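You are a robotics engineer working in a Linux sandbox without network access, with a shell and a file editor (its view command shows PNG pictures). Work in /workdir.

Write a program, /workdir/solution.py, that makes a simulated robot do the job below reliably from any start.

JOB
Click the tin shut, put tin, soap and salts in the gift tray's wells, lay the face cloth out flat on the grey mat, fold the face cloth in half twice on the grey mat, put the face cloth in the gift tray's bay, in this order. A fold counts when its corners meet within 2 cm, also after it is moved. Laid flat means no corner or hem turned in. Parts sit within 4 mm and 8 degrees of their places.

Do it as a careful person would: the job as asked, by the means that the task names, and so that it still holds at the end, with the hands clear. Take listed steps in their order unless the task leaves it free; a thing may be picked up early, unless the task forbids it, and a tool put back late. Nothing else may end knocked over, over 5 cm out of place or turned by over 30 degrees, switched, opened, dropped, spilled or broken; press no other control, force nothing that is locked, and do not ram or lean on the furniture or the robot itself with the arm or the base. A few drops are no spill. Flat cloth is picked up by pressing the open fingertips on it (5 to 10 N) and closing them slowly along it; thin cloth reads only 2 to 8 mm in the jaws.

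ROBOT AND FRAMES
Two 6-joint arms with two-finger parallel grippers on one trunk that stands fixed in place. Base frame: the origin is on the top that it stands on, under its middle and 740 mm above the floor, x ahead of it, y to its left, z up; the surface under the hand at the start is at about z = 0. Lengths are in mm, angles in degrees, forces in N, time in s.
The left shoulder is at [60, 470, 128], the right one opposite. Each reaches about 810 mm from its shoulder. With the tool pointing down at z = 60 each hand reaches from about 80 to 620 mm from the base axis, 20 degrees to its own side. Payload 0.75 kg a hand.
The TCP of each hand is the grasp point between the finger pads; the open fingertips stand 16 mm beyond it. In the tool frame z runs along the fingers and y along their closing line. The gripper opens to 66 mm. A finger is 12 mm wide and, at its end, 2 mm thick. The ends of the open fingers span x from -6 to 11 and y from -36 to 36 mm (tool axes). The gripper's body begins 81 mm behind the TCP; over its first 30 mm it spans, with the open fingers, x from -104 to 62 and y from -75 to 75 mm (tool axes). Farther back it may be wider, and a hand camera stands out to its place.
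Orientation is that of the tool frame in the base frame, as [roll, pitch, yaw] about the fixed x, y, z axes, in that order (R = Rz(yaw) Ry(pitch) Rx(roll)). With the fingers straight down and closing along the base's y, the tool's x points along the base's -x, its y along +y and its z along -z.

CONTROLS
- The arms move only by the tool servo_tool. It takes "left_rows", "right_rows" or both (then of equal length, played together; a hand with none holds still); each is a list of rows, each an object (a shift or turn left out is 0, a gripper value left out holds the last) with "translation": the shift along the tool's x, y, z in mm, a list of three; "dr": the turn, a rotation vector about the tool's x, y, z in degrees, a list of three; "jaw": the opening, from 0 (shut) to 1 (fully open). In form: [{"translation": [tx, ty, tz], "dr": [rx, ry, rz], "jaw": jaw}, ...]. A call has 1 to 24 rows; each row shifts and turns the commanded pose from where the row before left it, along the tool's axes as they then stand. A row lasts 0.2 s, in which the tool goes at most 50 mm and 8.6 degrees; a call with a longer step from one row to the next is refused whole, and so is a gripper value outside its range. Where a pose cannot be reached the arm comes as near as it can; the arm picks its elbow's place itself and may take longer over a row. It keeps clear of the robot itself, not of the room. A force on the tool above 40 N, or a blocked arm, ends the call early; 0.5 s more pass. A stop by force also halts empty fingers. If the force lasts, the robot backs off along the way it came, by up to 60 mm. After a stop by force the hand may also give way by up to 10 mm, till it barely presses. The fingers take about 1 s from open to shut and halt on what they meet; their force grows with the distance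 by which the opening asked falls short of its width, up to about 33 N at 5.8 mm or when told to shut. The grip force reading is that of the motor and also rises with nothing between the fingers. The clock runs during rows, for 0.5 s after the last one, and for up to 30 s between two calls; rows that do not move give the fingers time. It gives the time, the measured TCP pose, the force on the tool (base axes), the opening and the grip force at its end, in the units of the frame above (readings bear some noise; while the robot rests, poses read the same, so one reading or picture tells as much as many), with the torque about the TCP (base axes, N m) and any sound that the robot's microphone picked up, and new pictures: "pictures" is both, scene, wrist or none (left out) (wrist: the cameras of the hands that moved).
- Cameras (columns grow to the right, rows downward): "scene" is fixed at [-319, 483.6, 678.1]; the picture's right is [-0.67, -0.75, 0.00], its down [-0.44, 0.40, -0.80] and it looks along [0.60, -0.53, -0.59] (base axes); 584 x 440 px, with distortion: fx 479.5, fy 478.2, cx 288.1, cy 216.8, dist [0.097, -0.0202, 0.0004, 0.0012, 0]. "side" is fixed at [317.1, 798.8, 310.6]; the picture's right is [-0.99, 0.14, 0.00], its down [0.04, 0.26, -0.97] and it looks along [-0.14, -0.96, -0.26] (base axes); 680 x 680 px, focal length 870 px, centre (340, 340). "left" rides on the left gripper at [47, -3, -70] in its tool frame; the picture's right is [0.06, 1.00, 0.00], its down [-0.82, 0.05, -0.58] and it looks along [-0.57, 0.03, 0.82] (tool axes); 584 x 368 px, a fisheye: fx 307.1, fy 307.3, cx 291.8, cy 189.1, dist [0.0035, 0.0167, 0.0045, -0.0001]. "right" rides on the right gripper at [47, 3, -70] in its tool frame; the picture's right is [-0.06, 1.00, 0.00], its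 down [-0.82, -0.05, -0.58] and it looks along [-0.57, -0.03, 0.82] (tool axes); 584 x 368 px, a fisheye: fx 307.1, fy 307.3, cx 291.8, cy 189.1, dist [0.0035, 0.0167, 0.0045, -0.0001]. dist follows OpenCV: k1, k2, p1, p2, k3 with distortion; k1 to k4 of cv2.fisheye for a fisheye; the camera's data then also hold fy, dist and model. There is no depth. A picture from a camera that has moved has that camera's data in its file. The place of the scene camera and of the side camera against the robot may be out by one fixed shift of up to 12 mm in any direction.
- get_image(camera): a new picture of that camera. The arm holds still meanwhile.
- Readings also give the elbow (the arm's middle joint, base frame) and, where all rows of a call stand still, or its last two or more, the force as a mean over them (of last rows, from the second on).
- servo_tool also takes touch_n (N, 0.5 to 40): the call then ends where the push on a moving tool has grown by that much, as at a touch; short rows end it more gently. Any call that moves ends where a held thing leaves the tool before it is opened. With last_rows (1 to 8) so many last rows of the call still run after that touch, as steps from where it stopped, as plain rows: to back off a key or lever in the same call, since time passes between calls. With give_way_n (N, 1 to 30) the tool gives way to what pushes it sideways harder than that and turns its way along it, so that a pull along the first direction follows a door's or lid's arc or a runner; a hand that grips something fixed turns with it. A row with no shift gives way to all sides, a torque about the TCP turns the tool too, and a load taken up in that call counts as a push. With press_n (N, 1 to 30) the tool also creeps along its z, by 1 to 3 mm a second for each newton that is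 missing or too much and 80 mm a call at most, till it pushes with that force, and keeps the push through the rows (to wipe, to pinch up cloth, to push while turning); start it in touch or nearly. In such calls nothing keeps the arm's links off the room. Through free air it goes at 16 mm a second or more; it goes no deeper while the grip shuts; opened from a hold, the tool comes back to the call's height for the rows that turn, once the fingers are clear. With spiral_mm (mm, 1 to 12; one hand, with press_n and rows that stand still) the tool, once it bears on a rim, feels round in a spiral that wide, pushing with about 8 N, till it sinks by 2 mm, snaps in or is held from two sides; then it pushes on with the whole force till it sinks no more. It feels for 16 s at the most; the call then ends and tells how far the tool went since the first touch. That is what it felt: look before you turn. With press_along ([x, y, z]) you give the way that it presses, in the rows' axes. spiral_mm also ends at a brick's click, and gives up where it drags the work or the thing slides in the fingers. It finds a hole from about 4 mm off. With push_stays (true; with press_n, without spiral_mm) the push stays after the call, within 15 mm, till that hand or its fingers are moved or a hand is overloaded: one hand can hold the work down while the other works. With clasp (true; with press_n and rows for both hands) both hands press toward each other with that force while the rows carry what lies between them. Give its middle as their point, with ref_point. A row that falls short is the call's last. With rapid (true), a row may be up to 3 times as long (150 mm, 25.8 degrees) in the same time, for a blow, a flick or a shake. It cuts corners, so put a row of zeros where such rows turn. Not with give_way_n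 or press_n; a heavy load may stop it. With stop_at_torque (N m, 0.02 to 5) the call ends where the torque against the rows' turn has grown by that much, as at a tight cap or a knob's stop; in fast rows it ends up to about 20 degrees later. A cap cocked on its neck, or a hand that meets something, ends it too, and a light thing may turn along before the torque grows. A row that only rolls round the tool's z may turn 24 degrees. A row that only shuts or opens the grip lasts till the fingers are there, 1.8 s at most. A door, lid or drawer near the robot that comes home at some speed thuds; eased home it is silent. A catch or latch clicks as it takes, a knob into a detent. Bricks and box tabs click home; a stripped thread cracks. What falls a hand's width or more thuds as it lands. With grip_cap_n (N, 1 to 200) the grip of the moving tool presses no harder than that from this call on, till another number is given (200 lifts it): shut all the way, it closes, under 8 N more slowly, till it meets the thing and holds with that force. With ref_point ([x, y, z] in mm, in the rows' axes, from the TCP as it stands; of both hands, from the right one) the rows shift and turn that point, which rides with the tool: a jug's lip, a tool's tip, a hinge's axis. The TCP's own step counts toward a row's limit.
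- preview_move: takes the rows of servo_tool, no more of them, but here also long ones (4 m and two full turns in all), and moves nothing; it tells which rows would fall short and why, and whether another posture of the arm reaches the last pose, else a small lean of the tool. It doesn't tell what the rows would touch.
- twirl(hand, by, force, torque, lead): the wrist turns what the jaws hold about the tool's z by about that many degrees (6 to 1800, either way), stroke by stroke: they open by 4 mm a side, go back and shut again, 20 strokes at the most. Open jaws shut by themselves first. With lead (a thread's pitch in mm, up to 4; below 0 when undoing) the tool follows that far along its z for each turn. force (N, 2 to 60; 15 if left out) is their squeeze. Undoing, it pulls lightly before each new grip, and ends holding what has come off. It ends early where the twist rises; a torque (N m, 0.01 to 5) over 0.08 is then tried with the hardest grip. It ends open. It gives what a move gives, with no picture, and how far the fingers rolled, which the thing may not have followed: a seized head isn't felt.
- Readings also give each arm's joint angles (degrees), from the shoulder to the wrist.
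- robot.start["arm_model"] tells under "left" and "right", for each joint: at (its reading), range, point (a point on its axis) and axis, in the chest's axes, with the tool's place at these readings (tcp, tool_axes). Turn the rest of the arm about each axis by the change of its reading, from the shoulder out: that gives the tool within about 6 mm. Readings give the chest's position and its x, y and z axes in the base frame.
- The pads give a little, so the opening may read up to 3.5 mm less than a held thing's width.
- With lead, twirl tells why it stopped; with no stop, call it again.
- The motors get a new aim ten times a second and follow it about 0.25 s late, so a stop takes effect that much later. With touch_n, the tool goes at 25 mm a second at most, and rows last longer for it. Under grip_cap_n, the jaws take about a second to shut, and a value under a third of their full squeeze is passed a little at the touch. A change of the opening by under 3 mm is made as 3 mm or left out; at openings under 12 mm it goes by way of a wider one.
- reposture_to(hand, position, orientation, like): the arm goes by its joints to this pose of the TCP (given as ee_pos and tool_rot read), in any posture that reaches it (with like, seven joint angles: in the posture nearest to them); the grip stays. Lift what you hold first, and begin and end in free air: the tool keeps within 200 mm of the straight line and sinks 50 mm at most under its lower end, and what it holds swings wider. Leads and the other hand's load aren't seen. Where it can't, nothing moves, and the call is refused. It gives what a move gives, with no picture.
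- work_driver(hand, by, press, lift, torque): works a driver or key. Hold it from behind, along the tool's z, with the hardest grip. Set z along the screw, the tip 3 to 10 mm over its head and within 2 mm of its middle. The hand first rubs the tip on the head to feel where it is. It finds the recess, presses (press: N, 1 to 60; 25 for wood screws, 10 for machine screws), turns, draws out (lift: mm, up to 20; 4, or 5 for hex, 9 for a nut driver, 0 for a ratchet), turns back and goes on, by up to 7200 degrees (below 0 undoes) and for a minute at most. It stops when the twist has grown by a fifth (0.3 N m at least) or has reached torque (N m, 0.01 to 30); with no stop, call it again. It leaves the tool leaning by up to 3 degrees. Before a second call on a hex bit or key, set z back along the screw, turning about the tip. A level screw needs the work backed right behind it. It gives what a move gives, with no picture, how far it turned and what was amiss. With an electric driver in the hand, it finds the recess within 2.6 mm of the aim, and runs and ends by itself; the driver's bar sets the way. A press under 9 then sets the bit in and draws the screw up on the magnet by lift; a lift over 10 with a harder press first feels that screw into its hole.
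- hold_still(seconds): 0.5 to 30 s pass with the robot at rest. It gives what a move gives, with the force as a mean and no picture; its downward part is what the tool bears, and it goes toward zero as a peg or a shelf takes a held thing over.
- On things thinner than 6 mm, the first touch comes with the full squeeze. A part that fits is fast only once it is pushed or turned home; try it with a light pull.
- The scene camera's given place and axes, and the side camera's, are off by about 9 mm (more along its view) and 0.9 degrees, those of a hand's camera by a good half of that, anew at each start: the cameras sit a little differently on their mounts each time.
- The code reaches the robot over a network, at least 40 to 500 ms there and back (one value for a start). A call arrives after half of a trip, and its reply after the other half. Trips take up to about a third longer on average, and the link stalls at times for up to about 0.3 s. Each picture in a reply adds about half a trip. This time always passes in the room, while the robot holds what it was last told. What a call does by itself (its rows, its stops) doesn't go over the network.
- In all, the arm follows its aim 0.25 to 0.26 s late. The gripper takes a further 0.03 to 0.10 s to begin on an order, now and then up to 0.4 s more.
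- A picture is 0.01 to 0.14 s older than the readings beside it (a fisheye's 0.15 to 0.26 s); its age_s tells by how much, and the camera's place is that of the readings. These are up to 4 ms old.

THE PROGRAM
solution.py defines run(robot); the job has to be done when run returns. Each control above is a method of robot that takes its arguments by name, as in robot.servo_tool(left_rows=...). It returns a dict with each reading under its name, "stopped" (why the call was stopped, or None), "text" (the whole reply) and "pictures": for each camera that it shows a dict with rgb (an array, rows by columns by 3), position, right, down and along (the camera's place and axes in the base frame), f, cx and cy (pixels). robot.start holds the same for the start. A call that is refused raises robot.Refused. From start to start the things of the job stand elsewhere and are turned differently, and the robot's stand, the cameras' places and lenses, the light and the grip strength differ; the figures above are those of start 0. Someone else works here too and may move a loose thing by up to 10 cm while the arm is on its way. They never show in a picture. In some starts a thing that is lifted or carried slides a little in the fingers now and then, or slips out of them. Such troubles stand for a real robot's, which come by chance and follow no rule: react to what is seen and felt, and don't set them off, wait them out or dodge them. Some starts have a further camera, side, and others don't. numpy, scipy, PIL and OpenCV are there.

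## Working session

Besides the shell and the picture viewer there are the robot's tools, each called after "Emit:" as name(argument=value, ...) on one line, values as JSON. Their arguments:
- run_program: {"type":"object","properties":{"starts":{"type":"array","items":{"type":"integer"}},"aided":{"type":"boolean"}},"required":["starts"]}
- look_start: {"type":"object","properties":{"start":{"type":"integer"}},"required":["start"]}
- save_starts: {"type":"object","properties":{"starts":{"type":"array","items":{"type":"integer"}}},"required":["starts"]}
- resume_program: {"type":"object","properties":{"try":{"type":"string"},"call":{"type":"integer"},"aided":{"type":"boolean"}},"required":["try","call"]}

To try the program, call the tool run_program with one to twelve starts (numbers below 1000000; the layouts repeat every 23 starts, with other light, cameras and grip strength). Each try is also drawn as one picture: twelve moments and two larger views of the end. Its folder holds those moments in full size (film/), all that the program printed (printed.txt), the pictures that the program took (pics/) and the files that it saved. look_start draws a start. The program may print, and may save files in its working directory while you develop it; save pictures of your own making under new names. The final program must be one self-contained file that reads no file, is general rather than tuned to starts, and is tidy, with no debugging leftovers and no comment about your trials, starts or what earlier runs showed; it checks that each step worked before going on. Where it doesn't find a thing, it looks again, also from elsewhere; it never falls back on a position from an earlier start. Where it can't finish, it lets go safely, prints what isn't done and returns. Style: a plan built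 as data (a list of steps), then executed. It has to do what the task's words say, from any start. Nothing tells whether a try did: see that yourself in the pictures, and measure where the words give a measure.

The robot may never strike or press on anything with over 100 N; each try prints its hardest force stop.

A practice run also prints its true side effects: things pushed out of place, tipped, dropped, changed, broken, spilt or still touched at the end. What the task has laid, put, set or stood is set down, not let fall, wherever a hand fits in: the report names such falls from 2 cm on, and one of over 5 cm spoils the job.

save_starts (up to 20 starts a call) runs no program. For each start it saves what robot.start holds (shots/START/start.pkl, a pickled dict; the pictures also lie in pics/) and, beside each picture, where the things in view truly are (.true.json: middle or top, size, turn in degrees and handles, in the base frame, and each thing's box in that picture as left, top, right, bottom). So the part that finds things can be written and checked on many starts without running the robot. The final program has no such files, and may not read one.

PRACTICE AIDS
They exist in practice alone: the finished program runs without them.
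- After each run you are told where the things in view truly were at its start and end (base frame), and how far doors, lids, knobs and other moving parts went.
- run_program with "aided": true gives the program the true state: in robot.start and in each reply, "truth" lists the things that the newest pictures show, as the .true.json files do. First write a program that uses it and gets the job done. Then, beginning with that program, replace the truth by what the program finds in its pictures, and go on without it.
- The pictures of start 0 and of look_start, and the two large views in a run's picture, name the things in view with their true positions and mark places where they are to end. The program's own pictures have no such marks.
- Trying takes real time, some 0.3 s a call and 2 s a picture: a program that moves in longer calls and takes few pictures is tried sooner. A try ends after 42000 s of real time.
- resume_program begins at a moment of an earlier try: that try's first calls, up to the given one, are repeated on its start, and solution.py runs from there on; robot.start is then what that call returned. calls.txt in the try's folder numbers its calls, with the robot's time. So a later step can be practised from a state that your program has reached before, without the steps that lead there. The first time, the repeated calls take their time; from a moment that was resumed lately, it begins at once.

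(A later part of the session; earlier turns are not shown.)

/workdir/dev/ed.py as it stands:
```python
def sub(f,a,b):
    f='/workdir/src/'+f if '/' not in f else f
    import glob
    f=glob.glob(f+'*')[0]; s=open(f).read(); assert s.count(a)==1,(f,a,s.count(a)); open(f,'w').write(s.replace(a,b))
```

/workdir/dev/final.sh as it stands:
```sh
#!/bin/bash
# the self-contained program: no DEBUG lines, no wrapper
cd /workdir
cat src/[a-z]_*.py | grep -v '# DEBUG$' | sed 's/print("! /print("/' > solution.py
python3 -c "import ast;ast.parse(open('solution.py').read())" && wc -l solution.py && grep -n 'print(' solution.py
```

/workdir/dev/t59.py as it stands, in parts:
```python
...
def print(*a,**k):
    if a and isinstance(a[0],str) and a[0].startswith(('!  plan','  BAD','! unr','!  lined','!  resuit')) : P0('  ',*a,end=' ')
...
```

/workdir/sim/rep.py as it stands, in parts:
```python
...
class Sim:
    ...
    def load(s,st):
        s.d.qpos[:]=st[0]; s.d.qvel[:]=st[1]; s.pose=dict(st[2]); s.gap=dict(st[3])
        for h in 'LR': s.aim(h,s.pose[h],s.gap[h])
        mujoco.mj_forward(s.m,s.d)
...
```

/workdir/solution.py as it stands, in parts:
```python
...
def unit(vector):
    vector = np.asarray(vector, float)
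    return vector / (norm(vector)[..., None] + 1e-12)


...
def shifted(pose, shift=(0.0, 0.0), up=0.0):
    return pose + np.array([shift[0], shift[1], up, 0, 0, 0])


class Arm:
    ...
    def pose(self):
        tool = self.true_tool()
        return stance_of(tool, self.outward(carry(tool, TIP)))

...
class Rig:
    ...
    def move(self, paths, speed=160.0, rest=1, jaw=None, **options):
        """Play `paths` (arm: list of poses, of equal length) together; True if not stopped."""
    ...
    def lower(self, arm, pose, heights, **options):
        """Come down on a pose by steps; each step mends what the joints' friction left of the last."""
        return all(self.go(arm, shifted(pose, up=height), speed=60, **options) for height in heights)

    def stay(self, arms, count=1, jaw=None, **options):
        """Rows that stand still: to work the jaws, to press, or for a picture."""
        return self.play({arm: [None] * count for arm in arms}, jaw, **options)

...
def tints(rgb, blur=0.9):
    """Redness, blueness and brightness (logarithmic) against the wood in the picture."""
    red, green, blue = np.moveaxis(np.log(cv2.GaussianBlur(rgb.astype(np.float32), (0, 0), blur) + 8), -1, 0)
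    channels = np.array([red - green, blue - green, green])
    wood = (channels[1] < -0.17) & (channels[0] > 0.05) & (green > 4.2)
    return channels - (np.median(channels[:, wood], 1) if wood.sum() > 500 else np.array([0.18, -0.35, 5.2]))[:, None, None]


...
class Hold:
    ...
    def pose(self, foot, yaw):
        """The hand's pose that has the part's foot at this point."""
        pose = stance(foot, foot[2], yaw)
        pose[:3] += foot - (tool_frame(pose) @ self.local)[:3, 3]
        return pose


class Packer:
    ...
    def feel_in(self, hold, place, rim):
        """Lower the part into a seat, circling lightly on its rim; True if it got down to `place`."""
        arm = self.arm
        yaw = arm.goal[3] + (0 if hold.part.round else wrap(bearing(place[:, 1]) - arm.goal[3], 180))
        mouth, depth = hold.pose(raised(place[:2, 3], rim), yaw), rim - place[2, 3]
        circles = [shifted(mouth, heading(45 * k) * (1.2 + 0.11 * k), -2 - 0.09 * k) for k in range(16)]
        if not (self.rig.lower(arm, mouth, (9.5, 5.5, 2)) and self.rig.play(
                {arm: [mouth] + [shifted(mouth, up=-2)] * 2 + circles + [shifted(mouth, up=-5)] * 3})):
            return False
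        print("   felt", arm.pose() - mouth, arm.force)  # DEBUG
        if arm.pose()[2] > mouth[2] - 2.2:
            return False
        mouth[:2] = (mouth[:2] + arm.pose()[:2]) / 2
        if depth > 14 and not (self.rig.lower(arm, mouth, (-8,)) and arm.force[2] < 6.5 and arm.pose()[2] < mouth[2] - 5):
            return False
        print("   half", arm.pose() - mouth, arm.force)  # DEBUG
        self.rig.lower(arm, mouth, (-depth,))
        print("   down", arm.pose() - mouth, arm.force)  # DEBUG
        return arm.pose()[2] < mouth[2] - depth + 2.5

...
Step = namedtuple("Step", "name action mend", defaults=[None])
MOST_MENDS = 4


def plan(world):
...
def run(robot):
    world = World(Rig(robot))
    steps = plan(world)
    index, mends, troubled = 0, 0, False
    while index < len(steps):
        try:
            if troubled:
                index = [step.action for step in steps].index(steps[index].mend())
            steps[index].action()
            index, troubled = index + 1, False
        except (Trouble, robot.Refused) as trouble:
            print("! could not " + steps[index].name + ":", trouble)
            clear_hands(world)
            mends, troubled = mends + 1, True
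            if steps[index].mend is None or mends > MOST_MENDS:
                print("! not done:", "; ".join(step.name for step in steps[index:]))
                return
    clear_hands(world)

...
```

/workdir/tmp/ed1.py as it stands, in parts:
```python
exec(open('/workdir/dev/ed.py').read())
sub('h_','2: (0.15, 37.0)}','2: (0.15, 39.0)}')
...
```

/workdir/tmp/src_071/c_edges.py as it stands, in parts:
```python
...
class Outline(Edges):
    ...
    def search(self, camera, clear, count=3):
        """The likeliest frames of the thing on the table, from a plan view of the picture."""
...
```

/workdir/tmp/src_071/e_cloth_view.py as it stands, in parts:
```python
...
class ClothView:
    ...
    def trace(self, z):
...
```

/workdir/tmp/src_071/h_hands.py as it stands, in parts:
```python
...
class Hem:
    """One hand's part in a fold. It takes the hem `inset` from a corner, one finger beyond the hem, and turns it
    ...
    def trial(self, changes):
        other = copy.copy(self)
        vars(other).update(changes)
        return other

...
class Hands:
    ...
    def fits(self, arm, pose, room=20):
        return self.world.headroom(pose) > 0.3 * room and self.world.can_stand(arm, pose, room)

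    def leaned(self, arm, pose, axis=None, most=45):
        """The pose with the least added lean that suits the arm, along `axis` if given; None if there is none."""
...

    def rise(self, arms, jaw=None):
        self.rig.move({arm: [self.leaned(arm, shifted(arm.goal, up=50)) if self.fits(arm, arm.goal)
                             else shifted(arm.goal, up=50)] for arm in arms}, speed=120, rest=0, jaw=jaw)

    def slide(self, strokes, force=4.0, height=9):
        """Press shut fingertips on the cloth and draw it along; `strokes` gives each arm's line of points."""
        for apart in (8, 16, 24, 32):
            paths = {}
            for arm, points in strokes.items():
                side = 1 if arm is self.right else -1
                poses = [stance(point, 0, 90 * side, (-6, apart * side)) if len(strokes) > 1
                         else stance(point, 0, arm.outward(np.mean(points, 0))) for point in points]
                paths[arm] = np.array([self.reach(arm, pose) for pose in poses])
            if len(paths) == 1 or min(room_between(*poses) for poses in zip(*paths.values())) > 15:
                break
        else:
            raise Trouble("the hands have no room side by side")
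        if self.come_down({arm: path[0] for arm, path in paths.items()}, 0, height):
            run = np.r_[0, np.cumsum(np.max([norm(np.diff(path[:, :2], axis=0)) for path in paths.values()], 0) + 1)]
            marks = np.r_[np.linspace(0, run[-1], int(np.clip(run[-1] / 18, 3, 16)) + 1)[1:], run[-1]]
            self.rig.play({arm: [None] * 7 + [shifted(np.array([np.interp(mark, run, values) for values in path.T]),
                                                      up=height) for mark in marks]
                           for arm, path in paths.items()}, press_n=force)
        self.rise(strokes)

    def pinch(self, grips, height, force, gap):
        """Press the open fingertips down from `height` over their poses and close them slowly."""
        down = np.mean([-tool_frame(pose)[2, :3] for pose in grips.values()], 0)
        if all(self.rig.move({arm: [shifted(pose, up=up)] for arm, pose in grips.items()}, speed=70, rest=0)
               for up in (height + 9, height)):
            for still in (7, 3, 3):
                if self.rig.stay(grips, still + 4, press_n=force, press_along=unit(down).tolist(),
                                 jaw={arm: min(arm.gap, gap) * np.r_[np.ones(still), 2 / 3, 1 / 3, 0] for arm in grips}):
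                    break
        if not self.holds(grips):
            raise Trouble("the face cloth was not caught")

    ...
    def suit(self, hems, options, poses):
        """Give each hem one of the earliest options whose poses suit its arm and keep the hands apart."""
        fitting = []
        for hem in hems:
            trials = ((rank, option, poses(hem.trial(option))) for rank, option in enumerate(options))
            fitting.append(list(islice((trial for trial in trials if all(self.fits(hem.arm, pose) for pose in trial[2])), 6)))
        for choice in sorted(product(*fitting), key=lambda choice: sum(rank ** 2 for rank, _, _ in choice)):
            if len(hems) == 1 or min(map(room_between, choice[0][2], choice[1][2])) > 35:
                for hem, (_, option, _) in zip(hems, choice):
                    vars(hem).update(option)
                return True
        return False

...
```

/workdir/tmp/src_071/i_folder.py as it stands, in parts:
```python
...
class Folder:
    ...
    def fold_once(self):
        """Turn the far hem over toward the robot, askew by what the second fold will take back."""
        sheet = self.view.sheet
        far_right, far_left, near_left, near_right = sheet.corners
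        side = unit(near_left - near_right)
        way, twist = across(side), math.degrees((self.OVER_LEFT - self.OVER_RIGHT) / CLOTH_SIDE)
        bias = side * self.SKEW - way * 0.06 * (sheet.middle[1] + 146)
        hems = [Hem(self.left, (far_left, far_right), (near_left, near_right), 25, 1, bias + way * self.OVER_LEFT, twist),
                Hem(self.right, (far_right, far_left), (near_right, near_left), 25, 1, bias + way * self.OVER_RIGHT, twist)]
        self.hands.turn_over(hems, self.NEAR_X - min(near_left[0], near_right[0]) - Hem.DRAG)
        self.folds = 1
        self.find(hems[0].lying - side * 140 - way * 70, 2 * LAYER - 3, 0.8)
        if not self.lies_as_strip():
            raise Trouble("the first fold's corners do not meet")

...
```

```bash
cd /workdir; cat src/c_edges.py src/e_cloth_view.py
```

```text
# ---------------------------------------------------------------- known shapes in pictures

def line_edge(start, end, spacing):
    """Points along a line, each with the normal to its right: rows of x, y, nx, ny."""
    start, end = np.asarray(start, float), np.asarray(end, float)
    count = max(2, round(norm(end - start) / spacing))
    points = start + (end - start) * ((np.arange(count) + 0.5) / count)[:, None]
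    return np.c_[points, np.tile(-across(unit(end - start)), (count, 1))]


def box_corners(centre, size):
    return np.asarray(centre, float) + np.array([[-1, -1], [1, -1], [1, 1], [-1, 1]]) * np.asarray(size) / 2


def box_edge(centre, size, spacing):
    corners = box_corners(centre, size)
    return np.vstack([line_edge(a, b, spacing)[1:-1] for a, b in zip(corners, np.roll(corners, -1, 0))])


def ring_edge(centre, radius, spacing):
    angles = np.linspace(0, 2 * np.pi, round(2 * np.pi * radius / spacing), endpoint=False)
    normals = np.c_[np.cos(angles), np.sin(angles)]
    return np.c_[np.asarray(centre) + radius * normals, normals]


def brightness(rgb):
    return 100 * np.log(rgb[..., :2].astype(np.float32).mean(2) + 15)


def warmth(rgb):
    rgb = rgb.astype(np.float32)
    return 300 * (rgb[..., 0] - rgb[..., 2]) / (rgb.sum(2) + 20)


def clear_mask(rgb, margin=4, surely=False):
    """Where a picture shows the scene, clear of the picture's border and of the robot's dark parts."""
    smooth = cv2.GaussianBlur(rgb, (0, 0), 1.2).astype(np.float32)
    top = smooth.max(2)
    dark = (top < 0.4 * np.percentile(top, 90)) & (smooth[..., 0] - smooth[..., 2] < 6 + 0.3 * top)
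    robot = cv2.morphologyEx((dark > surely).astype(np.uint8), cv2.MORPH_OPEN, np.ones((7, 7), np.uint8))
    return ndimage.binary_erosion(np.pad(robot == 0, 1), np.ones((3, 3)), margin)[1:-1, 1:-1]


def pinkness(rgb):
    """About 0.4 on the face cloth, 0 on grey and below 0 on wood; made up for where red is overexposed."""
    red, green, blue = np.moveaxis(np.log(cv2.GaussianBlur(rgb.astype(np.float32), (0, 0), 0.8) + 8), -1, 0)
    overexposed = np.clip((np.exp(red) - 246) / 12, 0, 1)
    return np.minimum(red - 2 * green + blue, 1.5 * (red - blue)) * (1 + 2 * overexposed)


def cloth_mask(rgb):
    """The face cloth's pixels."""
    pink = (pinkness(rgb) > 0.18) & (rgb[..., 0] > 0.3 * np.percentile(rgb[..., 0], 90))
    return ndimage.binary_opening(pink, np.ones((2, 2)))


def hull_mask(pixels, shape):
    hull = cv2.convexHull(np.round(8 * pixels).astype(np.int32, order="C"))
    return cv2.fillConvexPoly(np.zeros(shape, np.uint8), hull, 1, shift=3) > 0


def cover(camera, points):
    """The pixels that the convex solid of these points covers."""
    return hull_mask(camera.pixels(points), camera.rgb.shape[:2])


def box_mask(camera, place, size, height, margin):
    """The pixels that a box standing at `place` covers."""
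    corners = box_corners((0, 0), np.asarray(size) + 2 * margin)
    rim = np.vstack([line_edge(a, b, 10) for a, b in zip(corners, np.roll(corners, -1, 0))])
    mask = np.zeros(camera.rgb.shape[:2], np.uint8)
    for z in (0, height):
        cv2.fillPoly(mask, [np.round(camera.pixels(carry(place, raised(rim, z)))).astype(np.int32)], 1)
    return mask > 0


def sample(image, pixels, order=1):
    return ndimage.map_coordinates(image, [pixels[..., 1], pixels[..., 0]], order=order)


def feel_edges(signal, clear, pixels, normals, reach):
    """For each pixel the steepest rise of the signal along its normal: the place and a weight."""
    steps = np.arange(-reach - 1, reach + 1.01, 0.5)
    line = pixels[:, None] + steps[None, :, None] * normals[:, None]
    values = np.mean([sample(signal, line + side * across(normals)[:, None]) for side in (-1.5, 0, 1.5)], 0)
    rise = (values[:, 2:] - values[:, :-2]) * sample(clear.astype(np.uint8), line, 0)[:, 1:-1]
    best, index = rise[:, 1:-1].argmax(1) + 1, np.arange(len(pixels))
    before, peak, after = (rise[index, best + k] for k in (-1, 0, 1))
    good = (peak >= np.maximum(before, after)) & (peak > 1.2) & (before * after > 0)
    offset = steps[best + 1] + 0.25 * np.clip((before - after) / (before - 2 * peak + after - 1e-9), -1, 1)
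    return pixels + offset[:, None] * normals, good * np.clip(peak / 6, 0, 1)


def picture_normals(project, points, normals, tangents):
    """Pixels of edge points and the edges' normals in the picture."""
    pixels = project(points)
    sideways = across(unit(project(points + 0.3 * tangents) - pixels))
    return pixels, sideways * np.sign(((project(points + 0.3 * normals) - pixels) * sideways).sum(1))[:, None]


class Fit:
    """A shape's frame in camera axes, with how sure it is and how much of the shape agreed."""

    def __init__(self, local, information, agreed, share):
        self.local, self.information, self.agreed, self.share = local, information, agreed, share


class Edges:
    """Points on a thing's edges in its own frame; a picture's signal rises along their normals."""

    def __init__(self, points, normals, tangents, signal):
        self.points, self.normals, self.tangents, self.signal = points, normals, tangents, signal

    def fit(self, camera, place, reach=12, clear=None, flat=False):
        """Refine the thing's frame `place` against the picture: freely, or `flat` along the table."""
        signal = cv2.GaussianBlur(self.signal(camera.rgb), (0, 0), 0.7)
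        clear = clear_mask(camera.rgb) if clear is None else clear
        first, step = inverse(camera.place) @ place, np.zeros(6)
        slack = np.array([15, 15, 15, 3, 3, 3]) * reach / 12

        def local(step):
            return first @ flat_frame(step[0], step[1], step[5]) if flat else nudge(step) @ first

        def project(points, step):
            return camera.project(carry(local(step), points))

        for span in [span for span in (24, 12, 12, 8, 5, 3, 2, 2) if span <= reach]:
            pixels, normals = picture_normals(lambda p: project(p, step), self.points, self.normals, self.tangents)
            found, weights = feel_edges(signal, clear, pixels, normals, span)
            solved = least_squares(
                lambda s: np.r_[weights * ((project(self.points, s) - found) * normals).sum(1), s / slack],
                step, loss="cauchy", f_scale=span / 5, max_nfev=15)
            step = solved.x
        misses = np.abs(((project(self.points, step) - found) * normals).sum(1))
        agreed = int(((weights > 0.25) & (misses < 0.7)).sum())
        in_view = sample(clear.astype(np.uint8), pixels, 0).sum()
        return Fit(local(step), solved.jac[:-6].T @ solved.jac[:-6], agreed, agreed / max(in_view, 1))


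def finger_edges(gap):
    """The outlines of both fingers' ends, in the tool frame."""
    points, normals, tangents = [], [], []
    for side in (-1, 1):
        for start, end, normal, shares in (
                ((-1.75, 0, 15.2), (-8.6, 0, -25), (-1, 0, 0), np.linspace(0.12, 1, 12)),
                ((-1.75, 0, 15.2), (8.6, 0, 15.2), (0, 0, 1), np.linspace(0.2, 0.8, 7)),
                ((8.8, -0.5, 15.2), (18.9, 10.4, -25), (1, 0, 0), np.linspace(0.12, 1, 12))):
            start, end = ((np.array(point) + [0, gap / 2, 0]) * [1, side, 1] for point in (start, end))
            points += list(start + (end - start) * shares[:, None])
            normals += [normal] * len(shares)
            tangents += [unit(end - start)] * len(shares)
    return Edges(np.array(points), np.array(normals, float), np.array(tangents),
                 lambda rgb: rgb.max(2).astype(np.float32))


class Outline(Edges):
    """The edges of a flat thing that lies on the table, at height z."""

    def __init__(self, edges, z, signal, period):
        super().__init__(raised(edges, z), raised(edges[:, 2:], 0), raised(across(edges[:, 2:]), 0), signal)
        self.edges, self.z, self.period = edges, z, period

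    def search(self, camera, clear, count=3):
        """The likeliest frames of the thing on the table, from a plan view of the picture."""
        plan = PlanView((250, 0), (900, 1200), 3.0)
        clear = plan.draw(camera, clear.astype(np.float32), self.z) > 0.99
        signal = plan.draw(camera, cv2.GaussianBlur(self.signal(camera.rgb), (0, 0), 0.9), self.z)
        slope = np.stack([cv2.Sobel(signal, cv2.CV_32F, *order) / 8 for order in ((1, 0), (0, 1))], -1)
        slope *= (ndimage.binary_erosion(clear) / np.maximum(norm(slope), 8))[..., None]
        rises = [cv2.GaussianBlur(cv2.dilate(np.maximum(slope @ heading(30 * k).astype(np.float32), 0) ** 3,
                                             np.ones((3, 3))), (0, 0), 1.0) for k in range(12)]
        rises = np.pad([rise - cv2.GaussianBlur(rise, (0, 0), 8) for rise in rises], ((0, 0), (90, 90), (90, 90)))
        rows, columns = clear.shape
        found = []
        for yaw in np.arange(0, self.period, 3.0):
            spin = turn([0, 0, yaw])[:2, :2]
            cells = np.round(self.edges[::2, :2] @ spin.T / plan.cell).astype(int) + 90
            normals = self.edges[::2, 2:] @ spin.T
            bins = np.round(np.degrees(np.arctan2(normals[:, 1], normals[:, 0])) / 30).astype(int) % 12
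            score = sum(rises[k, y:y + rows:2, x:x + columns:2] for k, (x, y) in zip(bins, cells))
            row, column = np.unravel_index(score.argmax(), score.shape)
            found.append((score.max(), *plan.point((2 * column, 2 * row)), yaw))
        chosen = []
        for _, x, y, yaw in sorted(found, reverse=True):
            if all(abs(wrap(yaw - other[2], self.period)) > 12 for other in chosen):
                chosen.append((x, y, yaw))
        return [flat_frame(*best) for best in chosen[:count]]

    def find(self, camera, clear):
        """The best fit anywhere in the picture."""
        return max((self.fit(camera, place, 12, clear) for place in self.search(camera, clear)),
                   key=lambda fit: fit.agreed)

    def trusts(self, fit, part=0.3):
        """Whether the edges in view agree, and are at least that part of the whole outline."""
        return fit.share > 0.62 and fit.agreed > part * len(self.edges)


class PlanView:
    """A grid on the table: columns run along the base's x, rows along its y."""

    def __init__(self, centre, size, cell):
        self.cell = cell
        self.corner = np.asarray(centre[:2], float) - np.asarray(size) / 2
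        columns, rows = (np.arange(round(length / cell)) for length in size)
        self.grid = self.point(np.stack(np.meshgrid(columns, rows), -1))

    def point(self, cells):
        return self.corner + np.asarray(cells, float) * self.cell

    def cells(self, points):
        return (np.asarray(points, float)[..., :2] - self.corner) / self.cell

    def draw(self, camera, image, z):
        pixels = camera.pixels(raised(self.grid, z)).astype(np.float32)
        return cv2.remap(image, pixels[..., 0], pixels[..., 1], cv2.INTER_LINEAR)


TRAY_SIZE, TRAY_TOP, BAY_FLOOR = (220, 300), 24.0, 6.0
BAY_CENTRE, BAY_SIZE = (0, -41), (208, 206)
TIN_WELL, SOAP_WELL, SALTS_WELL = (-67, 106), (7, 106), (76, 106)
MAT_SIZE = (380, 360)

TRAY = Outline(np.vstack([box_edge(BAY_CENTRE, BAY_SIZE, 5), box_edge((0, 0), TRAY_SIZE, 8) * [1, 1, -1, -1],
                          ring_edge(TIN_WELL, 26, 4), box_edge(SOAP_WELL, (43, 63), 4),
                          ring_edge(SALTS_WELL, 13.2, 4)]), TRAY_TOP, brightness, 360)
MAT = Outline(box_edge((0, 0), MAT_SIZE, 6), 0.0, warmth, 180)


# ---------------------------------------------------------------- the cloth in pictures

CLOTH_SIDE, CLOTH_HEIGHT, LAYER = 280.0, 3.0, 6.0


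def fit_line(points):
    """A point on the best line, its direction (first point to last) and the points' scatter."""
    middle = points.mean(0)
    _, spread, axes = np.linalg.svd(points - middle, full_matrices=False)
    return middle, axes[0] * np.sign(axes[0] @ (points[-1] - points[0])), spread[1] / math.sqrt(len(points))


def meeting(point_a, way_a, point_b, way_b):
    return point_a + way_a * ((point_b - point_a) @ across(way_b)) / (way_a @ across(way_b) + 1e-9)


class Corner:
    """A corner of the cloth's outline; `flaw` is small for a true corner that lies flat."""

    def __init__(self, point, inward, angle, flaw):
        self.point, self.inward, self.angle, self.flaw = point, inward, angle, flaw

    def inside(self, depth):
        return self.point + depth * heading(self.inward)


def outside_polygon(points, polygon):
    """How far each point lies outside a polygon; below 0 inside it."""
    polygon = np.asarray(polygon, np.float32)
    return np.array([-cv2.pointPolygonTest(polygon, (float(x), float(y)), True) for x, y in points])


class Sheet:
    """The four-sided figure that fits an outline where it is `shown`. Its corners: far right, far left, near left,
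    near right."""

    def __init__(self, outline, shown=slice(None)):
        corners = cv2.boxPoints(cv2.minAreaRect(outline.astype(np.float32))).astype(float)
        corners = np.array(sorted(corners, key=lambda corner: (bearing(corner - corners.mean(0)) + 90) % 360))
        for reach in (16, 6, 4):
            lines = [self.edge(outline[shown], a, b, reach) for a, b in zip(corners, np.roll(corners, -1, 0))]
            corners = np.array([meeting(*lines[k - 1], *lines[k]) for k in range(4)])
        self.corners, self.middle = corners, corners.mean(0)
        self.sides = norm(np.roll(corners, -1, 0) - corners)
        self.ahead = unit(corners[0] + corners[1] - corners[2] - corners[3])
        self.size = np.array([self.sides[1::2].mean(), self.sides[::2].mean()])
        self.misfit = max(np.abs(outside_polygon(outline[shown], corners)).max(initial=0),
                          outside_polygon(corners, outline).max() - 2)

    @staticmethod
    def edge(outline, start, end, reach):
        way = unit(end - start)
        share = (outline - start) @ way / norm(end - start)
        near = (np.abs((outline - start) @ across(way)) < reach) & (np.abs(share - 0.5) < 0.44)
        return fit_line(outline[near][np.argsort(share[near])])[:2] if near.sum() > 12 else (start, way)

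    def corner(self, index):
        return Corner(self.corners[index], bearing(self.middle - self.corners[index]), 90.0, 0.0)


class ClothView:
    """The cloth's outline on the table, anticlockwise in steps of 2 mm, from one picture."""

    STEP = 2.0

    def __init__(self, camera, z=CLOTH_HEIGHT, surely=False):
        self.camera, self.clear = camera, clear_mask(camera.rgb, 3, surely)
        self.outline, self.open = np.zeros((0, 2)), np.zeros(0, bool)
        red, green, blue = np.moveaxis(cv2.GaussianBlur(camera.rgb, (0, 0), 0.8).astype(int), -1, 0)
        pink, glare = cloth_mask(camera.rgb), (red > 240) & (blue > 185) & (green - blue < 24)
        labels, _ = ndimage.label(pink | glare)
        patches = []
        for label in np.flatnonzero(np.bincount(labels[pink], minlength=1) > 300):
            pixels = np.argwhere(pink & (labels == label))[:, ::-1]
            middle = camera.on_plane(pixels.mean(0), z)
            if -120 < middle[0] < 620 and abs(middle[1]) < 750:
                patches.append((labels == label) & hull_mask(pixels, pink.shape))
        self.mask = ndimage.binary_fill_holes(max(patches, key=np.sum)) if patches else None
        if patches:
            self.trace(z)

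    def trace(self, z):
        fine = cv2.resize(cv2.GaussianBlur(self.mask.astype(np.float32), (0, 0), 0.6), None, fx=3, fy=3)
        contours, _ = cv2.findContours((fine > 0.5).astype(np.uint8), cv2.RETR_EXTERNAL, cv2.CHAIN_APPROX_NONE)
        pixels = ndimage.gaussian_filter1d((max(contours, key=len)[:, 0] - 1) / 3, 2, axis=0, mode="wrap")
        points = self.camera.on_plane(pixels, z)[:, :2]
        free = sample(self.clear.astype(np.uint8), pixels, 0) > 0
        if cv2.contourArea(points.astype(np.float32), True) < 0:
            points, free = points[::-1], free[::-1]
        along = np.r_[0, np.cumsum(np.minimum(norm(np.diff(points, axis=0)), 10))]
        marks = np.arange(0, along[-1], self.STEP)
        self.outline = np.stack([np.interp(marks, along, values) for values in points.T], -1)
        self.open = np.interp(marks, along, free) > 0.99

    @property
    def whole(self):
        return len(self.open) > 0 and self.open.mean() > 0.99

    @property
    def sheet(self):
        return Sheet(self.outline, ndimage.minimum_filter1d(self.open, 11, mode="wrap"))

    @property
    def area(self):
        return cv2.contourArea(self.outline.astype(np.float32)) if len(self.outline) else 0.0

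    @property
    def middle(self):
        moments = cv2.moments(self.outline.astype(np.float32))
        return np.array([moments["m10"], moments["m01"]]) / moments["m00"]

    def front(self, way, depth):
        """The point `depth` inside the outline, straight that way from its middle."""
        ray = self.middle + np.outer(np.arange(0, 260, 2.0), way)
        return ray[max(np.flatnonzero(outside_polygon(ray, self.outline) < -depth), default=0)]

    def corner_near(self, corner, legs, reach=45.0):
        """The corner expected near that point, whose two edges run about along `legs`; None if it does not show."""
        if not len(self.outline):
            return None
        normals = across(unit(np.roll(self.outline, -2, 0) - np.roll(self.outline, 2, 0)))
        ways = unit(legs)
        edges = [self.outline[self.open & (normals @ other > 0.85)] for other in ways[::-1]]
        shifts = np.arange(-reach, reach + 1, 3.0)
        best = (0.0, None)
        for angle in range(-16, 17, 2):
            axes = ways @ turn([0, 0, angle])[:2, :2].T
            votes = []
            for edge, order, length in zip(edges, (1, -1), norm(legs)):
                along, off = ((edge - corner) @ np.linalg.inv(axes[::order])).T
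                within = (along > shifts[:, None] + 12) & (along < shifts[:, None] + length)
                votes.append(within @ np.exp(-((off[:, None] - shifts) / 3) ** 2))
            score = votes[0] * votes[1].T
            if score.max() > best[0]:
                best = (score.max(), corner + shifts[list(np.unravel_index(score.argmax(), score.shape))] @ axes, axes)
        if best[0] < 40:
            return None
        _, corner, axes = best
        lines = []
        for edge, way, length in zip(edges, axes, norm(legs)):
            along = (edge - corner) @ way
            near = (np.abs((edge - corner) @ across(way)) < 4) & (along > 0) & (along < length)
            points = edge[near][np.argsort(along[near])]
            lines.append(fit_line(points)[:2] if np.ptp(along[near]) > 35 else (points.mean(0), way))
        return meeting(*lines[0], *lines[1])

    def full_square(self):
        """The corners of the square that the cloth would cover if it lay open."""
        best = (-1.0, None)
        for angle in range(90):
            axes = np.array([heading(angle), heading(angle + 90)])
            local = self.outline @ axes.T
            ends = np.array([np.percentile(local, 2, 0) + CLOTH_SIDE / 2, np.percentile(local, 98, 0) - CLOTH_SIDE / 2])
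            for x, y in np.ndindex(2, 2):
                centre = np.array([ends[x, 0], ends[y, 1]])
                score = np.exp(-(outside_box(local, centre, (CLOTH_SIDE, CLOTH_SIDE)) / 4) ** 2).sum()
                if score > best[0]:
                    best = (score, box_corners(centre, (CLOTH_SIDE, CLOTH_SIDE)) @ axes)
        return best[1]

    def corners(self, leg=34):
        """The outline's sharp corners, the best first."""
        count, far, near = len(self.outline), round(leg / self.STEP), 3
        if count < 4 * far:
            return []
        before, after = (unit(np.roll(self.outline, shift, 0) - self.outline) for shift in (7, -7))
        bend = np.where((across(after) * before).sum(1) > 0, (before * after).sum(1), -1)
        found = []
        for index in np.flatnonzero((bend > -0.62) & (bend == ndimage.maximum_filter1d(bend, 13, mode="wrap"))):
            legs = [(index + way * np.arange(near, far + 1)) % count for way in (-1, 1)]
            if not self.open[(index + np.arange(-10, 11)) % count].all():
                continue
            legs = [leg[np.logical_and.accumulate(self.open[leg])] for leg in legs]
            (point_a, way_a, scatter_a), (point_b, way_b, scatter_b) = (fit_line(self.outline[leg]) for leg in legs)
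            point = meeting(point_a, way_a, point_b, way_b)
            angle = math.degrees(math.acos(np.clip(way_a @ way_b, -1, 1)))
            flaw = abs(angle - 90) / 10 + scatter_a + scatter_b + norm(self.outline - point).min() / 2
            found.append(Corner(point, bearing(way_a + way_b), angle, flaw))
        return sorted(found, key=lambda corner: corner.flaw)
```

```bash
cd /workdir; dev/final.sh; awk 'length>120{print FILENAME": "FNR": "length}' solution.py; python3 - <<'E'
import re,ast,collections
s=open('solution.py').read()
t=ast.parse(s)
names=set()
for n in ast.walk(t):
    if isinstance(n,(ast.FunctionDef,ast.ClassDef)): names.add(n.name)
    elif isinstance(n,ast.Name) and isinstance(n.ctx,ast.Store): names.add(n.id)
    elif isinstance(n,ast.Attribute) and isinstance(n.ctx,ast.Store): names.add(n.attr)
    elif isinstance(n,ast.arg): names.add(n.arg)
    elif isinstance(n,ast.alias): names.add(n.asname or n.name)
print([n for n in names if len(re.findall(r'\b'+re.escape(n)+r'\b',s))<2])
# unused locals
for f in ast.walk(t):
    if isinstance(f,ast.FunctionDef):
        st=set();ld=set()
        for n in ast.walk(f):
            if isinstance(n,ast.Name): (st if isinstance(n.ctx,ast.Store) else ld).add(n.id)
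            if isinstance(n,ast.arg): st.add(n.arg)
        u=st-ld-{'_','self'}
        if u: print(f.name,u)
E
grep -n '#' solution.py | grep -v -- '# ---'
```

```text
2195 solution.py
2189:            print("could not " + steps[index].name + ":", trouble)
2193:                print("not done:", "; ".join(step.name for step in steps[index:]))
solution.py: 1045: 124
solution.py: 1408: 122
solution.py: 1743: 121
solution.py: 1763: 126
solution.py: 2044: 122
solution.py: 2045: 124
[]
```

```bash
cd /workdir; cat dev/tell.py | head -60; grep -v '^   ' runs/071_start304/trace.txt | cut -c1-260 | tail -32; ls runs/071_start304
```

```text
def corners_now(rig,cam='side'):
    r=rig.robot
    o=r.get_image(camera=cam if cam in r.start['pictures'] else 'scene'); t=truth(o,'face cloth')
    if t is None: t=truth(r.get_image(camera='scene'),'face cloth')
    return t
def tell(F,way=None):
    t=corners_now(F.world.rig)
    if t is None: return 'unseen'
    C=np.array(t['own_corners']); print('   cloth',C.astype(int).tolist(),t['lies_open'],t['top_z'])
    D=norm(C[:,None,:2]-C[None,:,:2]); o=t['lies_open']
    if D.max()<120:
        a=np.array([0,1.]) if way is None else way; Q=(C[:,:2]-C[:,:2].mean(0))@np.array([a,-across(a)]).T
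        return '<4:%.0f al%s ac%s z%s top%.0f>'%(D.max(),Q[:,0].round().astype(int),Q[:,1].round().astype(int),C[:,2].astype(int),t['top_z'])
    if max(D[1,2],D[0,3])<60: return '<2: %s %s>'%((C[2]-C[1]).astype(int),(C[3]-C[0]).astype(int))
    return '<%.2f %s>'%(o,norm(C-np.roll(C,-1,0)).round().astype(int))
!  square [141. 135. 145. 137.] 3.9
#188 t434.8 w949 L [200.6 202.4 207.7] F[-2.  6. -2.] g65.5/0 ['left'] 
#189 t440.4 w956 R [ 273.2 -365.2  235. ] F[5. 3. 2.] g0.0/24  
#190 t442.4 w959 R [ 285. -426.  236.] F[-4. -0. -4.] g0.0/24  
#191 t447.4 w966 L [ 171.7 -106.7   71.9] F[-1. 16. -1.] g65.5/0 ['left'] 
#192 get_image side
!  stack [ 171. -106.    0.  -91.   13.   -4.] [-4.  -1.9] -12,10,23 1,7,16 2,11,10 -4,2,6
#193 t448.7 w969 L [ 168.3 -112.1   39.8] F[ 0. -2.  3.] g65.5/0  
#194 t449.5 w973 L [ 167.8 -110.6   32.5] F[ 0. -4.  2.] g65.5/0  
#195 t452.9 w999 L [ 174.4 -113.6   27.9] F[-2.  7.  2.] g21.3/5  stopped in row 9 (left hand): the held thing left the tool; the commanded pose is now the measured one
#196 t455.2 w1022 L [ 176.7 -119.5   27.5] F[ 0. -8. 16.] g14.0/29  
#197 get_image side
!  took 14.0 [ 11. -10.  12.] <4:16 al[-3  5  1 -4] ac[10 -2 -6  0] z[47 41 23 12] top48>
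#198 t458.9 w1047 L [138.  -75.1 205.8] F[  1. -19.   4.] g12.6/25  
#199 get_image side
!  hang 12.6 <4:16 al[-4  5  2 -4] ac[ 9 -3 -6  0] z[226 218 200 190] top226> [398. 195. 223. -75.  14.  -0.] [284. 263.  19. -75.  14.  -0.]
#200 t463.8 w1080 L [397.7 196.1 237.4] F[-6.  6. -5.] g9.4/31  
#201 t468.2 w1112 L [290.1 254.3  39.9] F[ 6. -7.  0.] g9.1/32  
#202 get_image side
!  laid 9.1 <4:14 al[-2  4 -2 -2] ac[ 8 -4 -6  4] z[62 57 32 27] top63>
#203 t470.5 w1131 L [287.6 256.2  37.9] F[ 4. -4. -2.] g65.5/0  
#204 t471.7 w1142 L [284.  259.9  84.7] F[ 0. -1. -5.] g65.5/0  
#205 get_image side
!  free <4:18 al[-3  5  3 -5] ac[-1 -6 -2  9] z[30 14  9  9] top41>
#206 t477.2 w1154 L [327.6 232.5 210.6] F[-6.  4. -4.] g65.5/0  
#207 t479.0 w1158 L [335.  226.3 225.2] F[-6.  4. -4.] g65.5/0 ['left'] 
#208 t481.6 w1164 L [335.2 225.9 225.8] F[-5.  2. -4.] g0.0/25 ['left'] 
#209 get_image side
!  bay <4:18 al[-3  5  3 -5] ac[-1 -6 -2  9] z[30 14  9  9] top41> [-8.  2.]
!  square [140. 131. 132. 138.] 5.2
#210 t482.8 w1167 R [ 282.  -426.6  238.3] F[5. 1. 2.] g0.0/24  
#211 t487.2 w1175 L [274.5 426.5 239.1] F[ 5. -3.  2.] g0.0/26  
calls.txt
film
film.png
log.pkl
pics
printed.txt
snap_6.pkl
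snap_7.pkl
snap_8.pkl
snap_9.pkl
solution.py
trace.txt
```

```bash
cd /workdir; cat > dev/t93.py <<'E'
import sys,glob,pickle,re,ast,numpy as np
n=int(sys.argv[1])
for d in sorted(glob.glob('runs/%03d_*'%n)):
    tr=open(d+'/trace.txt').read().splitlines()
    log=pickle.load(open(d+'/log.pkl','rb'))
    print(type(log), (list(log[0].keys()) if isinstance(log,list) and isinstance(log[0],dict) else type(log[0]) if isinstance(log,list) else list(log.keys())))
    break
E
python3 dev/t93.py 71; cat dev/w.py | head -50; cat dev/e28.py; ls shots | head -30; ls shots/5
```

```text
<class 'dict'> ['name', 'kw', 'out']

def trueC(F):
    t=corners_now(F.world.rig); return np.array(t['own_corners'],float) if t else np.zeros((4,3))
def uv(F,way,o=None):
    C=trueC(F); Q=(C[:,:2]-(C[:,:2].mean(0) if o is None else o))@np.array([way,-across(way)]).T
    print('   true',C.astype(int).tolist(),'way',np.round(way,4).tolist(),'o',None if o is None else np.round(o,1).tolist())
    return ' '.join('%d,%d,%d'%(round(a),round(b),round(z)) for (a,b),z in zip(Q,C[:,2]))
def variant():
    import fcntl
    with open('/workdir/tmp/count.txt','a+') as f:
        fcntl.flock(f,fcntl.LOCK_EX); f.seek(0); n=len(f.read()); f.write('x')
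    return n

_plan=plan
def plan(W):
    steps=_plan(W); F=steps[6].action.__self__; n=variant(); print('! V',n,*VARY(n)); out=[]
    for k,name in ((6,'lay_flat'),(7,'fold_once'),(8,'fold_twice'),(9,'pack')):
        def wrapped(k=k,f=getattr(F,name)):
            snap(F,str(k)); print('! step',f.__name__[:3],'%.0f'%W.rig.reply['time_s']) if k==6 else 0; f()
        setattr(F,name,wrapped); steps[k]=steps[k]._replace(action=wrapped)
    return steps
VARY=lambda n:()
ECHO=0
0
1
10
11
12
13
14
15
16
17
18
19
2
3
4
5
6
7
8
9
pics
start.pkl
```

```bash
cd /workdir; cat > dev/t93.py <<'E'
import sys,glob,pickle,re,ast,json,numpy as np
n=int(sys.argv[1])
for d in sorted(glob.glob('runs/%03d_*'%n)):
    tr=open(d+'/trace.txt').read().splitlines()
    log=pickle.load(open(d+'/log.pkl','rb'))
    mat=None
    for e in log:
        for t in (e['out'].get('truth') or []) if isinstance(e['out'],dict) else []:
            if 'mat' in t['name']: mat=t;break
        if mat: break
    if d.endswith('304'): print(mat)
    c=np.array(mat.get('middle',mat.get('top')))[:2]; a=np.radians(mat['turn'] if 'turn' in mat else mat['turn_deg'])
    R=np.array([[np.cos(a),-np.sin(a)],[np.sin(a),np.cos(a)]])
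    out=[];last=None
    for l in tr:
        if l.startswith('   cloth') or l.startswith('   true'):
            last=np.array(ast.literal_eval(re.search(r'\[\[.*?\]\]',l).group()))[:,:2]
        for k in ('sheet','done','lined','wiped'):
            if l.startswith('!  '+k):
                L=(last-c)@R
                out.append('%s %d'%(k,(np.abs(L)-[190,180]).max()))
    print(d[-3:],c.round(),round(np.degrees(a)),out)
E
python3 dev/t93.py 71
```

```text
Traceback (most recent call last):
  File "/workdir/dev/t93.py", line 8, in <module>
    for t in (e['out'].get('truth') or []) if isinstance(e['out'],dict) else []:
                                                         ~^^^^^^^
TypeError: string indices must be integers, not 'str'
```

```bash
cd /workdir; ls shots/5/pics; python3 -c "
import json,glob
for t in json.load(open(glob.glob('shots/5/pics/*scene.true.json')[0])):
    print(t if isinstance(t,str) else {k:v for k,v in t.items() if k!='box'})
" | cut -c1-400; cat runs/071_start304/printed.txt | tail -3 | cut -c1-300
```

```text
000_left.json
000_left.png
000_left.true.json
000_right.json
000_right.png
000_right.true.json
000_scene.json
000_scene.png
000_scene.true.json
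000_side.json
000_side.png
000_side.true.json
time_s
things
wall 1175 s | 
```

```bash
cd /workdir; python3 -c "
import json,glob
for t in json.load(open('shots/5/pics/000_scene.true.json'))['things']:
    print({k:v for k,v in t.items() if k!='box'})
" | cut -c1-500
```

```text
{'name': 'scrub tin', 'centre': [288.0, 172.0, 23.0], 'size': [50.0, 50.0, 34.0], 'yaw': 105.0, 'tilt': 0, 'foot_top_z': [6.0, 40.0]}
{'name': 'soap bar', 'centre': [354.0, 290.0, 20.0], 'size': [40.0, 60.0, 28.0], 'yaw': 97.0, 'tilt': 0, 'foot_top_z': [6.0, 34.0]}
{'name': 'bath salt tube', 'centre': [261.0, 268.0, 37.0], 'size': [25.0, 25.0, 62.0], 'yaw': 105.0, 'tilt': 0, 'foot_top_z': [6.0, 68.0]}
{'name': 'tin lid', 'centre': [381.0, 198.0, 12.0], 'size': [52.0, 52.0, 12.0], 'yaw': 105.0, 'tilt': 0, 'foot_top_z': [6.0, 19.0]}
{'name': 'face cloth', 'centre': [271.0, -333.0, 21.0], 'corners': [[179.0, -399.0, 5.0], [326.0, -413.0, 3.0], [285.0, -192.0, 3.0], [203.0, -232.0, 20.0]], 'top_z': 59.0, 'own_corners': [[260.0, -407.0, 5.0], [327.0, -338.0, 3.0], [285.0, -192.0, 3.0], [179.0, -399.0, 5.0]], 'lies_open': 0.35}
{'name': 'grey mat', 'top': [185.0, -60.0, 0.0], 'size': [360.0, 380.0], 'yaw': 90.0}
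{'name': "gift tray's bay", 'top': [327.0, 233.0, 6.0], 'size': [208.0, 206.0], 'yaw': 105.0}
{'name': 'gift tray', 'centre': [287.0, 223.0, 12.0], 'size': [220.0, 300.0, 24.0], 'yaw': 105.0, 'tilt': 0, 'foot_top_z': [0.0, 24.0]}
{'name': 'cotton bud pot', 'centre': [675.0, -330.0, 48.0], 'size': [74.0, 74.0, 95.0], 'yaw': -75.0, 'tilt': 0, 'foot_top_z': [0.0, 95.0]}
```

```bash
cd /workdir; cat > dev/t93.py <<'E'
import sys,glob,pickle,re,ast,json,numpy as np
n=int(sys.argv[1])
for d in sorted(glob.glob('runs/%03d_*'%n)):
    tr=open(d+'/trace.txt').read().splitlines()
    s=int(d.split('start')[1])%23
    mat=[t for f in glob.glob('shots/%d/pics/*.true.json'%s) for t in json.load(open(f))['things'] if t['name']=='grey mat'][0]
    c=np.array(mat['top'])[:2]; a=np.radians(mat['yaw'])
    R=np.array([[np.cos(a),-np.sin(a)],[np.sin(a),np.cos(a)]])
    out=[];last=None
    for l in tr:
        if l.startswith('   cloth') or l.startswith('   true'):
            last=np.array(ast.literal_eval(re.search(r'\[\[.*?\]\]',l).group()))[:,:2]
        for k in ('sheet','done','lined','wiped'):
            if l.startswith('!  '+k):
                L=(last-c)@R
                out.append('%s %d'%(k,(np.abs(L)-np.array(mat['size'])/2).max()))
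    print(d[-3:],s,c.round(),round(np.degrees(a)),out)
E
python3 dev/t93.py 71; for s in $(seq 0 19); do python3 -c "
import json,glob
T=[t for f in glob.glob('shots/$s/pics/*.true.json') for t in json.load(open(f))['things']]
print($s,[t['top'][:2] for t in T if t['name']=='grey mat'][0],[(t['centre'][:2],t['yaw']) for t in T if t['name']=='gift tray'][0])"; done
```

```text
278 2 [ 185. -110.] 90 ['sheet 77', 'sheet 86', 'sheet -17', 'done -22', 'lined 24', 'done -142', 'wiped -142']
279 3 [ 185. -210.] 90 ['sheet 76', 'sheet -2', 'done 0', 'done -44', 'wiped -44']
284 8 [ 185. -160.] 90 ['sheet 60', 'sheet -10', 'done -16', 'lined -16', 'done -104', 'wiped -104']
286 10 [ 185. -110.] 90 ['sheet 82', 'sheet -6', 'done -24', 'lined 31', 'done -147', 'wiped -147']
287 11 [ 185. -210.] 90 ['sheet 57', 'sheet -7', 'done -1', 'done -49', 'wiped -49']
290 14 [ 185. -110.] 90 ['sheet 59', 'sheet 55', 'sheet -10', 'done -26', 'lined 34', 'done -146', 'wiped -146']
291 15 [ 185. -110.] 90 ['sheet 88', 'sheet -8', 'done -23', 'lined 31', 'done -150', 'wiped -150']
292 16 [ 185. -110.] 90 ['sheet 88', 'sheet -10', 'done -23', 'lined 33', 'done -150', 'wiped -150']
295 19 [ 135. -160.] 90 ['sheet 130', 'sheet 44', 'sheet -8', 'done -24', 'lined -15', 'done -98', 'wiped -97']
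300 1 [ 185. -110.] 90 ['sheet 85', 'sheet -2', 'done -27', 'lined 34', 'done -154', 'wiped -154']
304 5 [185. -60.] 90 ['sheet 69', 'sheet -2', 'done -24', 'lined 75', 'done -151', 'wiped -151']
305 6 [ 185. -110.] 90 ['sheet 69', 'sheet 39', 'sheet 78', 'sheet 0', 'done -20', 'lined 22', 'done -146', 'wiped -146']
0 [185.0, -160.0] ([278.0, 174.0], 147.0)
1 [185.0, -110.0] ([256.0, 136.0], 88.0)
2 [185.0, -110.0] ([286.0, 260.0], 31.0)
3 [185.0, -210.0] ([250.0, 194.0], -96.0)
4 [185.0, -210.0] ([196.0, 212.0], -86.0)
5 [185.0, -60.0] ([287.0, 223.0], 105.0)
6 [185.0, -110.0] ([234.0, 189.0], -172.0)
7 [185.0, -210.0] ([253.0, 185.0], -175.0)
9 [185.0, -210.0] ([255.0, 218.0], -136.0)
10 [185.0, -110.0] ([269.0, 206.0], -8.0)
11 [185.0, -210.0] ([263.0, 170.0], -39.0)
12 [185.0, -210.0] ([223.0, 211.0], -75.0)
13 [185.0, -210.0] ([241.0, 203.0], 40.0)
14 [185.0, -110.0] ([313.0, 201.0], 146.0)
15 [185.0, -110.0] ([269.0, 79.0], 45.0)
16 [185.0, -110.0] ([259.0, 221.0], -102.0)
17 [185.0, -210.0] ([281.0, 78.0], 135.0)
18 [185.0, -160.0] ([310.0, 191.0], 91.0)
19 [135.0, -160.0] ([138.0, 231.0], 111.0)Traceback (most recent call last):
  File "<string>", line 4, in <module>
    print(8,[t['top'][:2] for t in T if t['name']=='grey mat'][0],[(t['centre'][:2],t['yaw']) for t in T if t['name']=='gift tray'][0])
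                                                                  ~~~~~~~~~~~~~~~~~~~~~~~~~~~~~~~~~~~~~~~~~~~~~~~~~~~~~~~~~~~~~~~~~^^^
IndexError: list index out of range
```

```bash
cd /workdir; cat > tmp/edit.py <<'E'
exec(open('/workdir/dev/ed.py').read())
sub('f_', '''    return channels - (np.median(channels[:, wood], 1) if wood.sum() > 500 else np.array([0.18, -0.35, 5.2]))[:, None, None]
''', '''    usual = np.median(channels[:, wood], 1) if wood.sum() > 500 else np.array([0.18, -0.35, 5.2])
    return channels - usual[:, None, None]
''')
sub('g_', '''        if depth > 14 and not (self.rig.lower(arm, mouth, (-8,)) and arm.force[2] < 6.5 and arm.pose()[2] < mouth[2] - 5):
''', '''        if depth > 14 and not (self.rig.lower(arm, mouth, (-8,)) and arm.force[2] < 6.5
                               and arm.pose()[2] < mouth[2] - 5):
''')
sub('h_', '''                if self.rig.stay(grips, still + 4, press_n=force, press_along=unit(down).tolist(),
                                 jaw={arm: min(arm.gap, gap) * np.r_[np.ones(still), 2 / 3, 1 / 3, 0] for arm in grips}):
''', '''                gaps = {arm: min(arm.gap, gap) * np.r_[np.ones(still), 2 / 3, 1 / 3, 0] for arm in grips}
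                if self.rig.stay(grips, still + 4, jaw=gaps, press_n=force, press_along=unit(down).tolist()):
''')
sub('h_', '''            fitting.append(list(islice((trial for trial in trials if all(self.fits(hem.arm, pose) for pose in trial[2])), 6)))
''', '''            suited = (trial for trial in trials if all(self.fits(hem.arm, pose) for pose in trial[2]))
            fitting.append(list(islice(suited, 6)))
''')
sub('h_', '''        self.rig.move({arm: [self.leaned(arm, shifted(arm.goal, up=50)) if self.fits(arm, arm.goal)
                             else shifted(arm.goal, up=50)] for arm in arms}, speed=120, rest=0, jaw=jaw)
''', '''        paths = {}
        for arm in arms:
            above = shifted(arm.goal, up=50)
            suited = self.leaned(arm, above) if self.fits(arm, arm.goal) else None
            paths[arm] = [above if suited is None else suited]
        self.rig.move(paths, speed=120, rest=0)
''')
sub('h_', 'def rise(self, arms, jaw=None):', 'def rise(self, arms):')
sub('i_', '''        hems = [Hem(self.left, (far_left, far_right), (near_left, near_right), 25, 1, bias + way * self.OVER_LEFT, twist),
                Hem(self.right, (far_right, far_left), (near_right, near_left), 25, 1, bias + way * self.OVER_RIGHT, twist)]
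''', '''        hems = [Hem(arm, corners, lying, 25, 1, bias + way * over, twist) for arm, corners, lying, over in (
            (self.left, (far_left, far_right), (near_left, near_right), self.OVER_LEFT),
            (self.right, (far_right, far_left), (near_right, near_left), self.OVER_RIGHT))]
''')
sub('z_', '''        except (Trouble, robot.Refused) as trouble:''', '''        except (Trouble, robot.Refused, *UNREADABLE) as trouble:''')
sub('z_', '''MOST_MENDS = 4
''', '''MOST_MENDS = 4
UNREADABLE = (ValueError, ArithmeticError, IndexError, cv2.error)  # raised by a picture with too little in it
''')
E
python3 tmp/edit.py; grep -n 'rise(' src/h_hands.py src/i_folder.py; dev/final.sh;  awk 'length>120{print FILENAME": "FNR": "length}' solution.py
```

```text
src/h_hands.py:158:    def rise(self, arms):
src/h_hands.py:185:        self.rise(strokes)
src/i_folder.py:304:        hands.rise([arm])
2204 solution.py
2198:            print("could not " + steps[index].name + ":", trouble)
2202:                print("not done:", "; ".join(step.name for step in steps[index:]))
```

```bash
cd /workdir; cp solution.py tmp/final_072.py; rm -rf tmp/src_072; cp -r src tmp/src_072
```

```text
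(no output)
```

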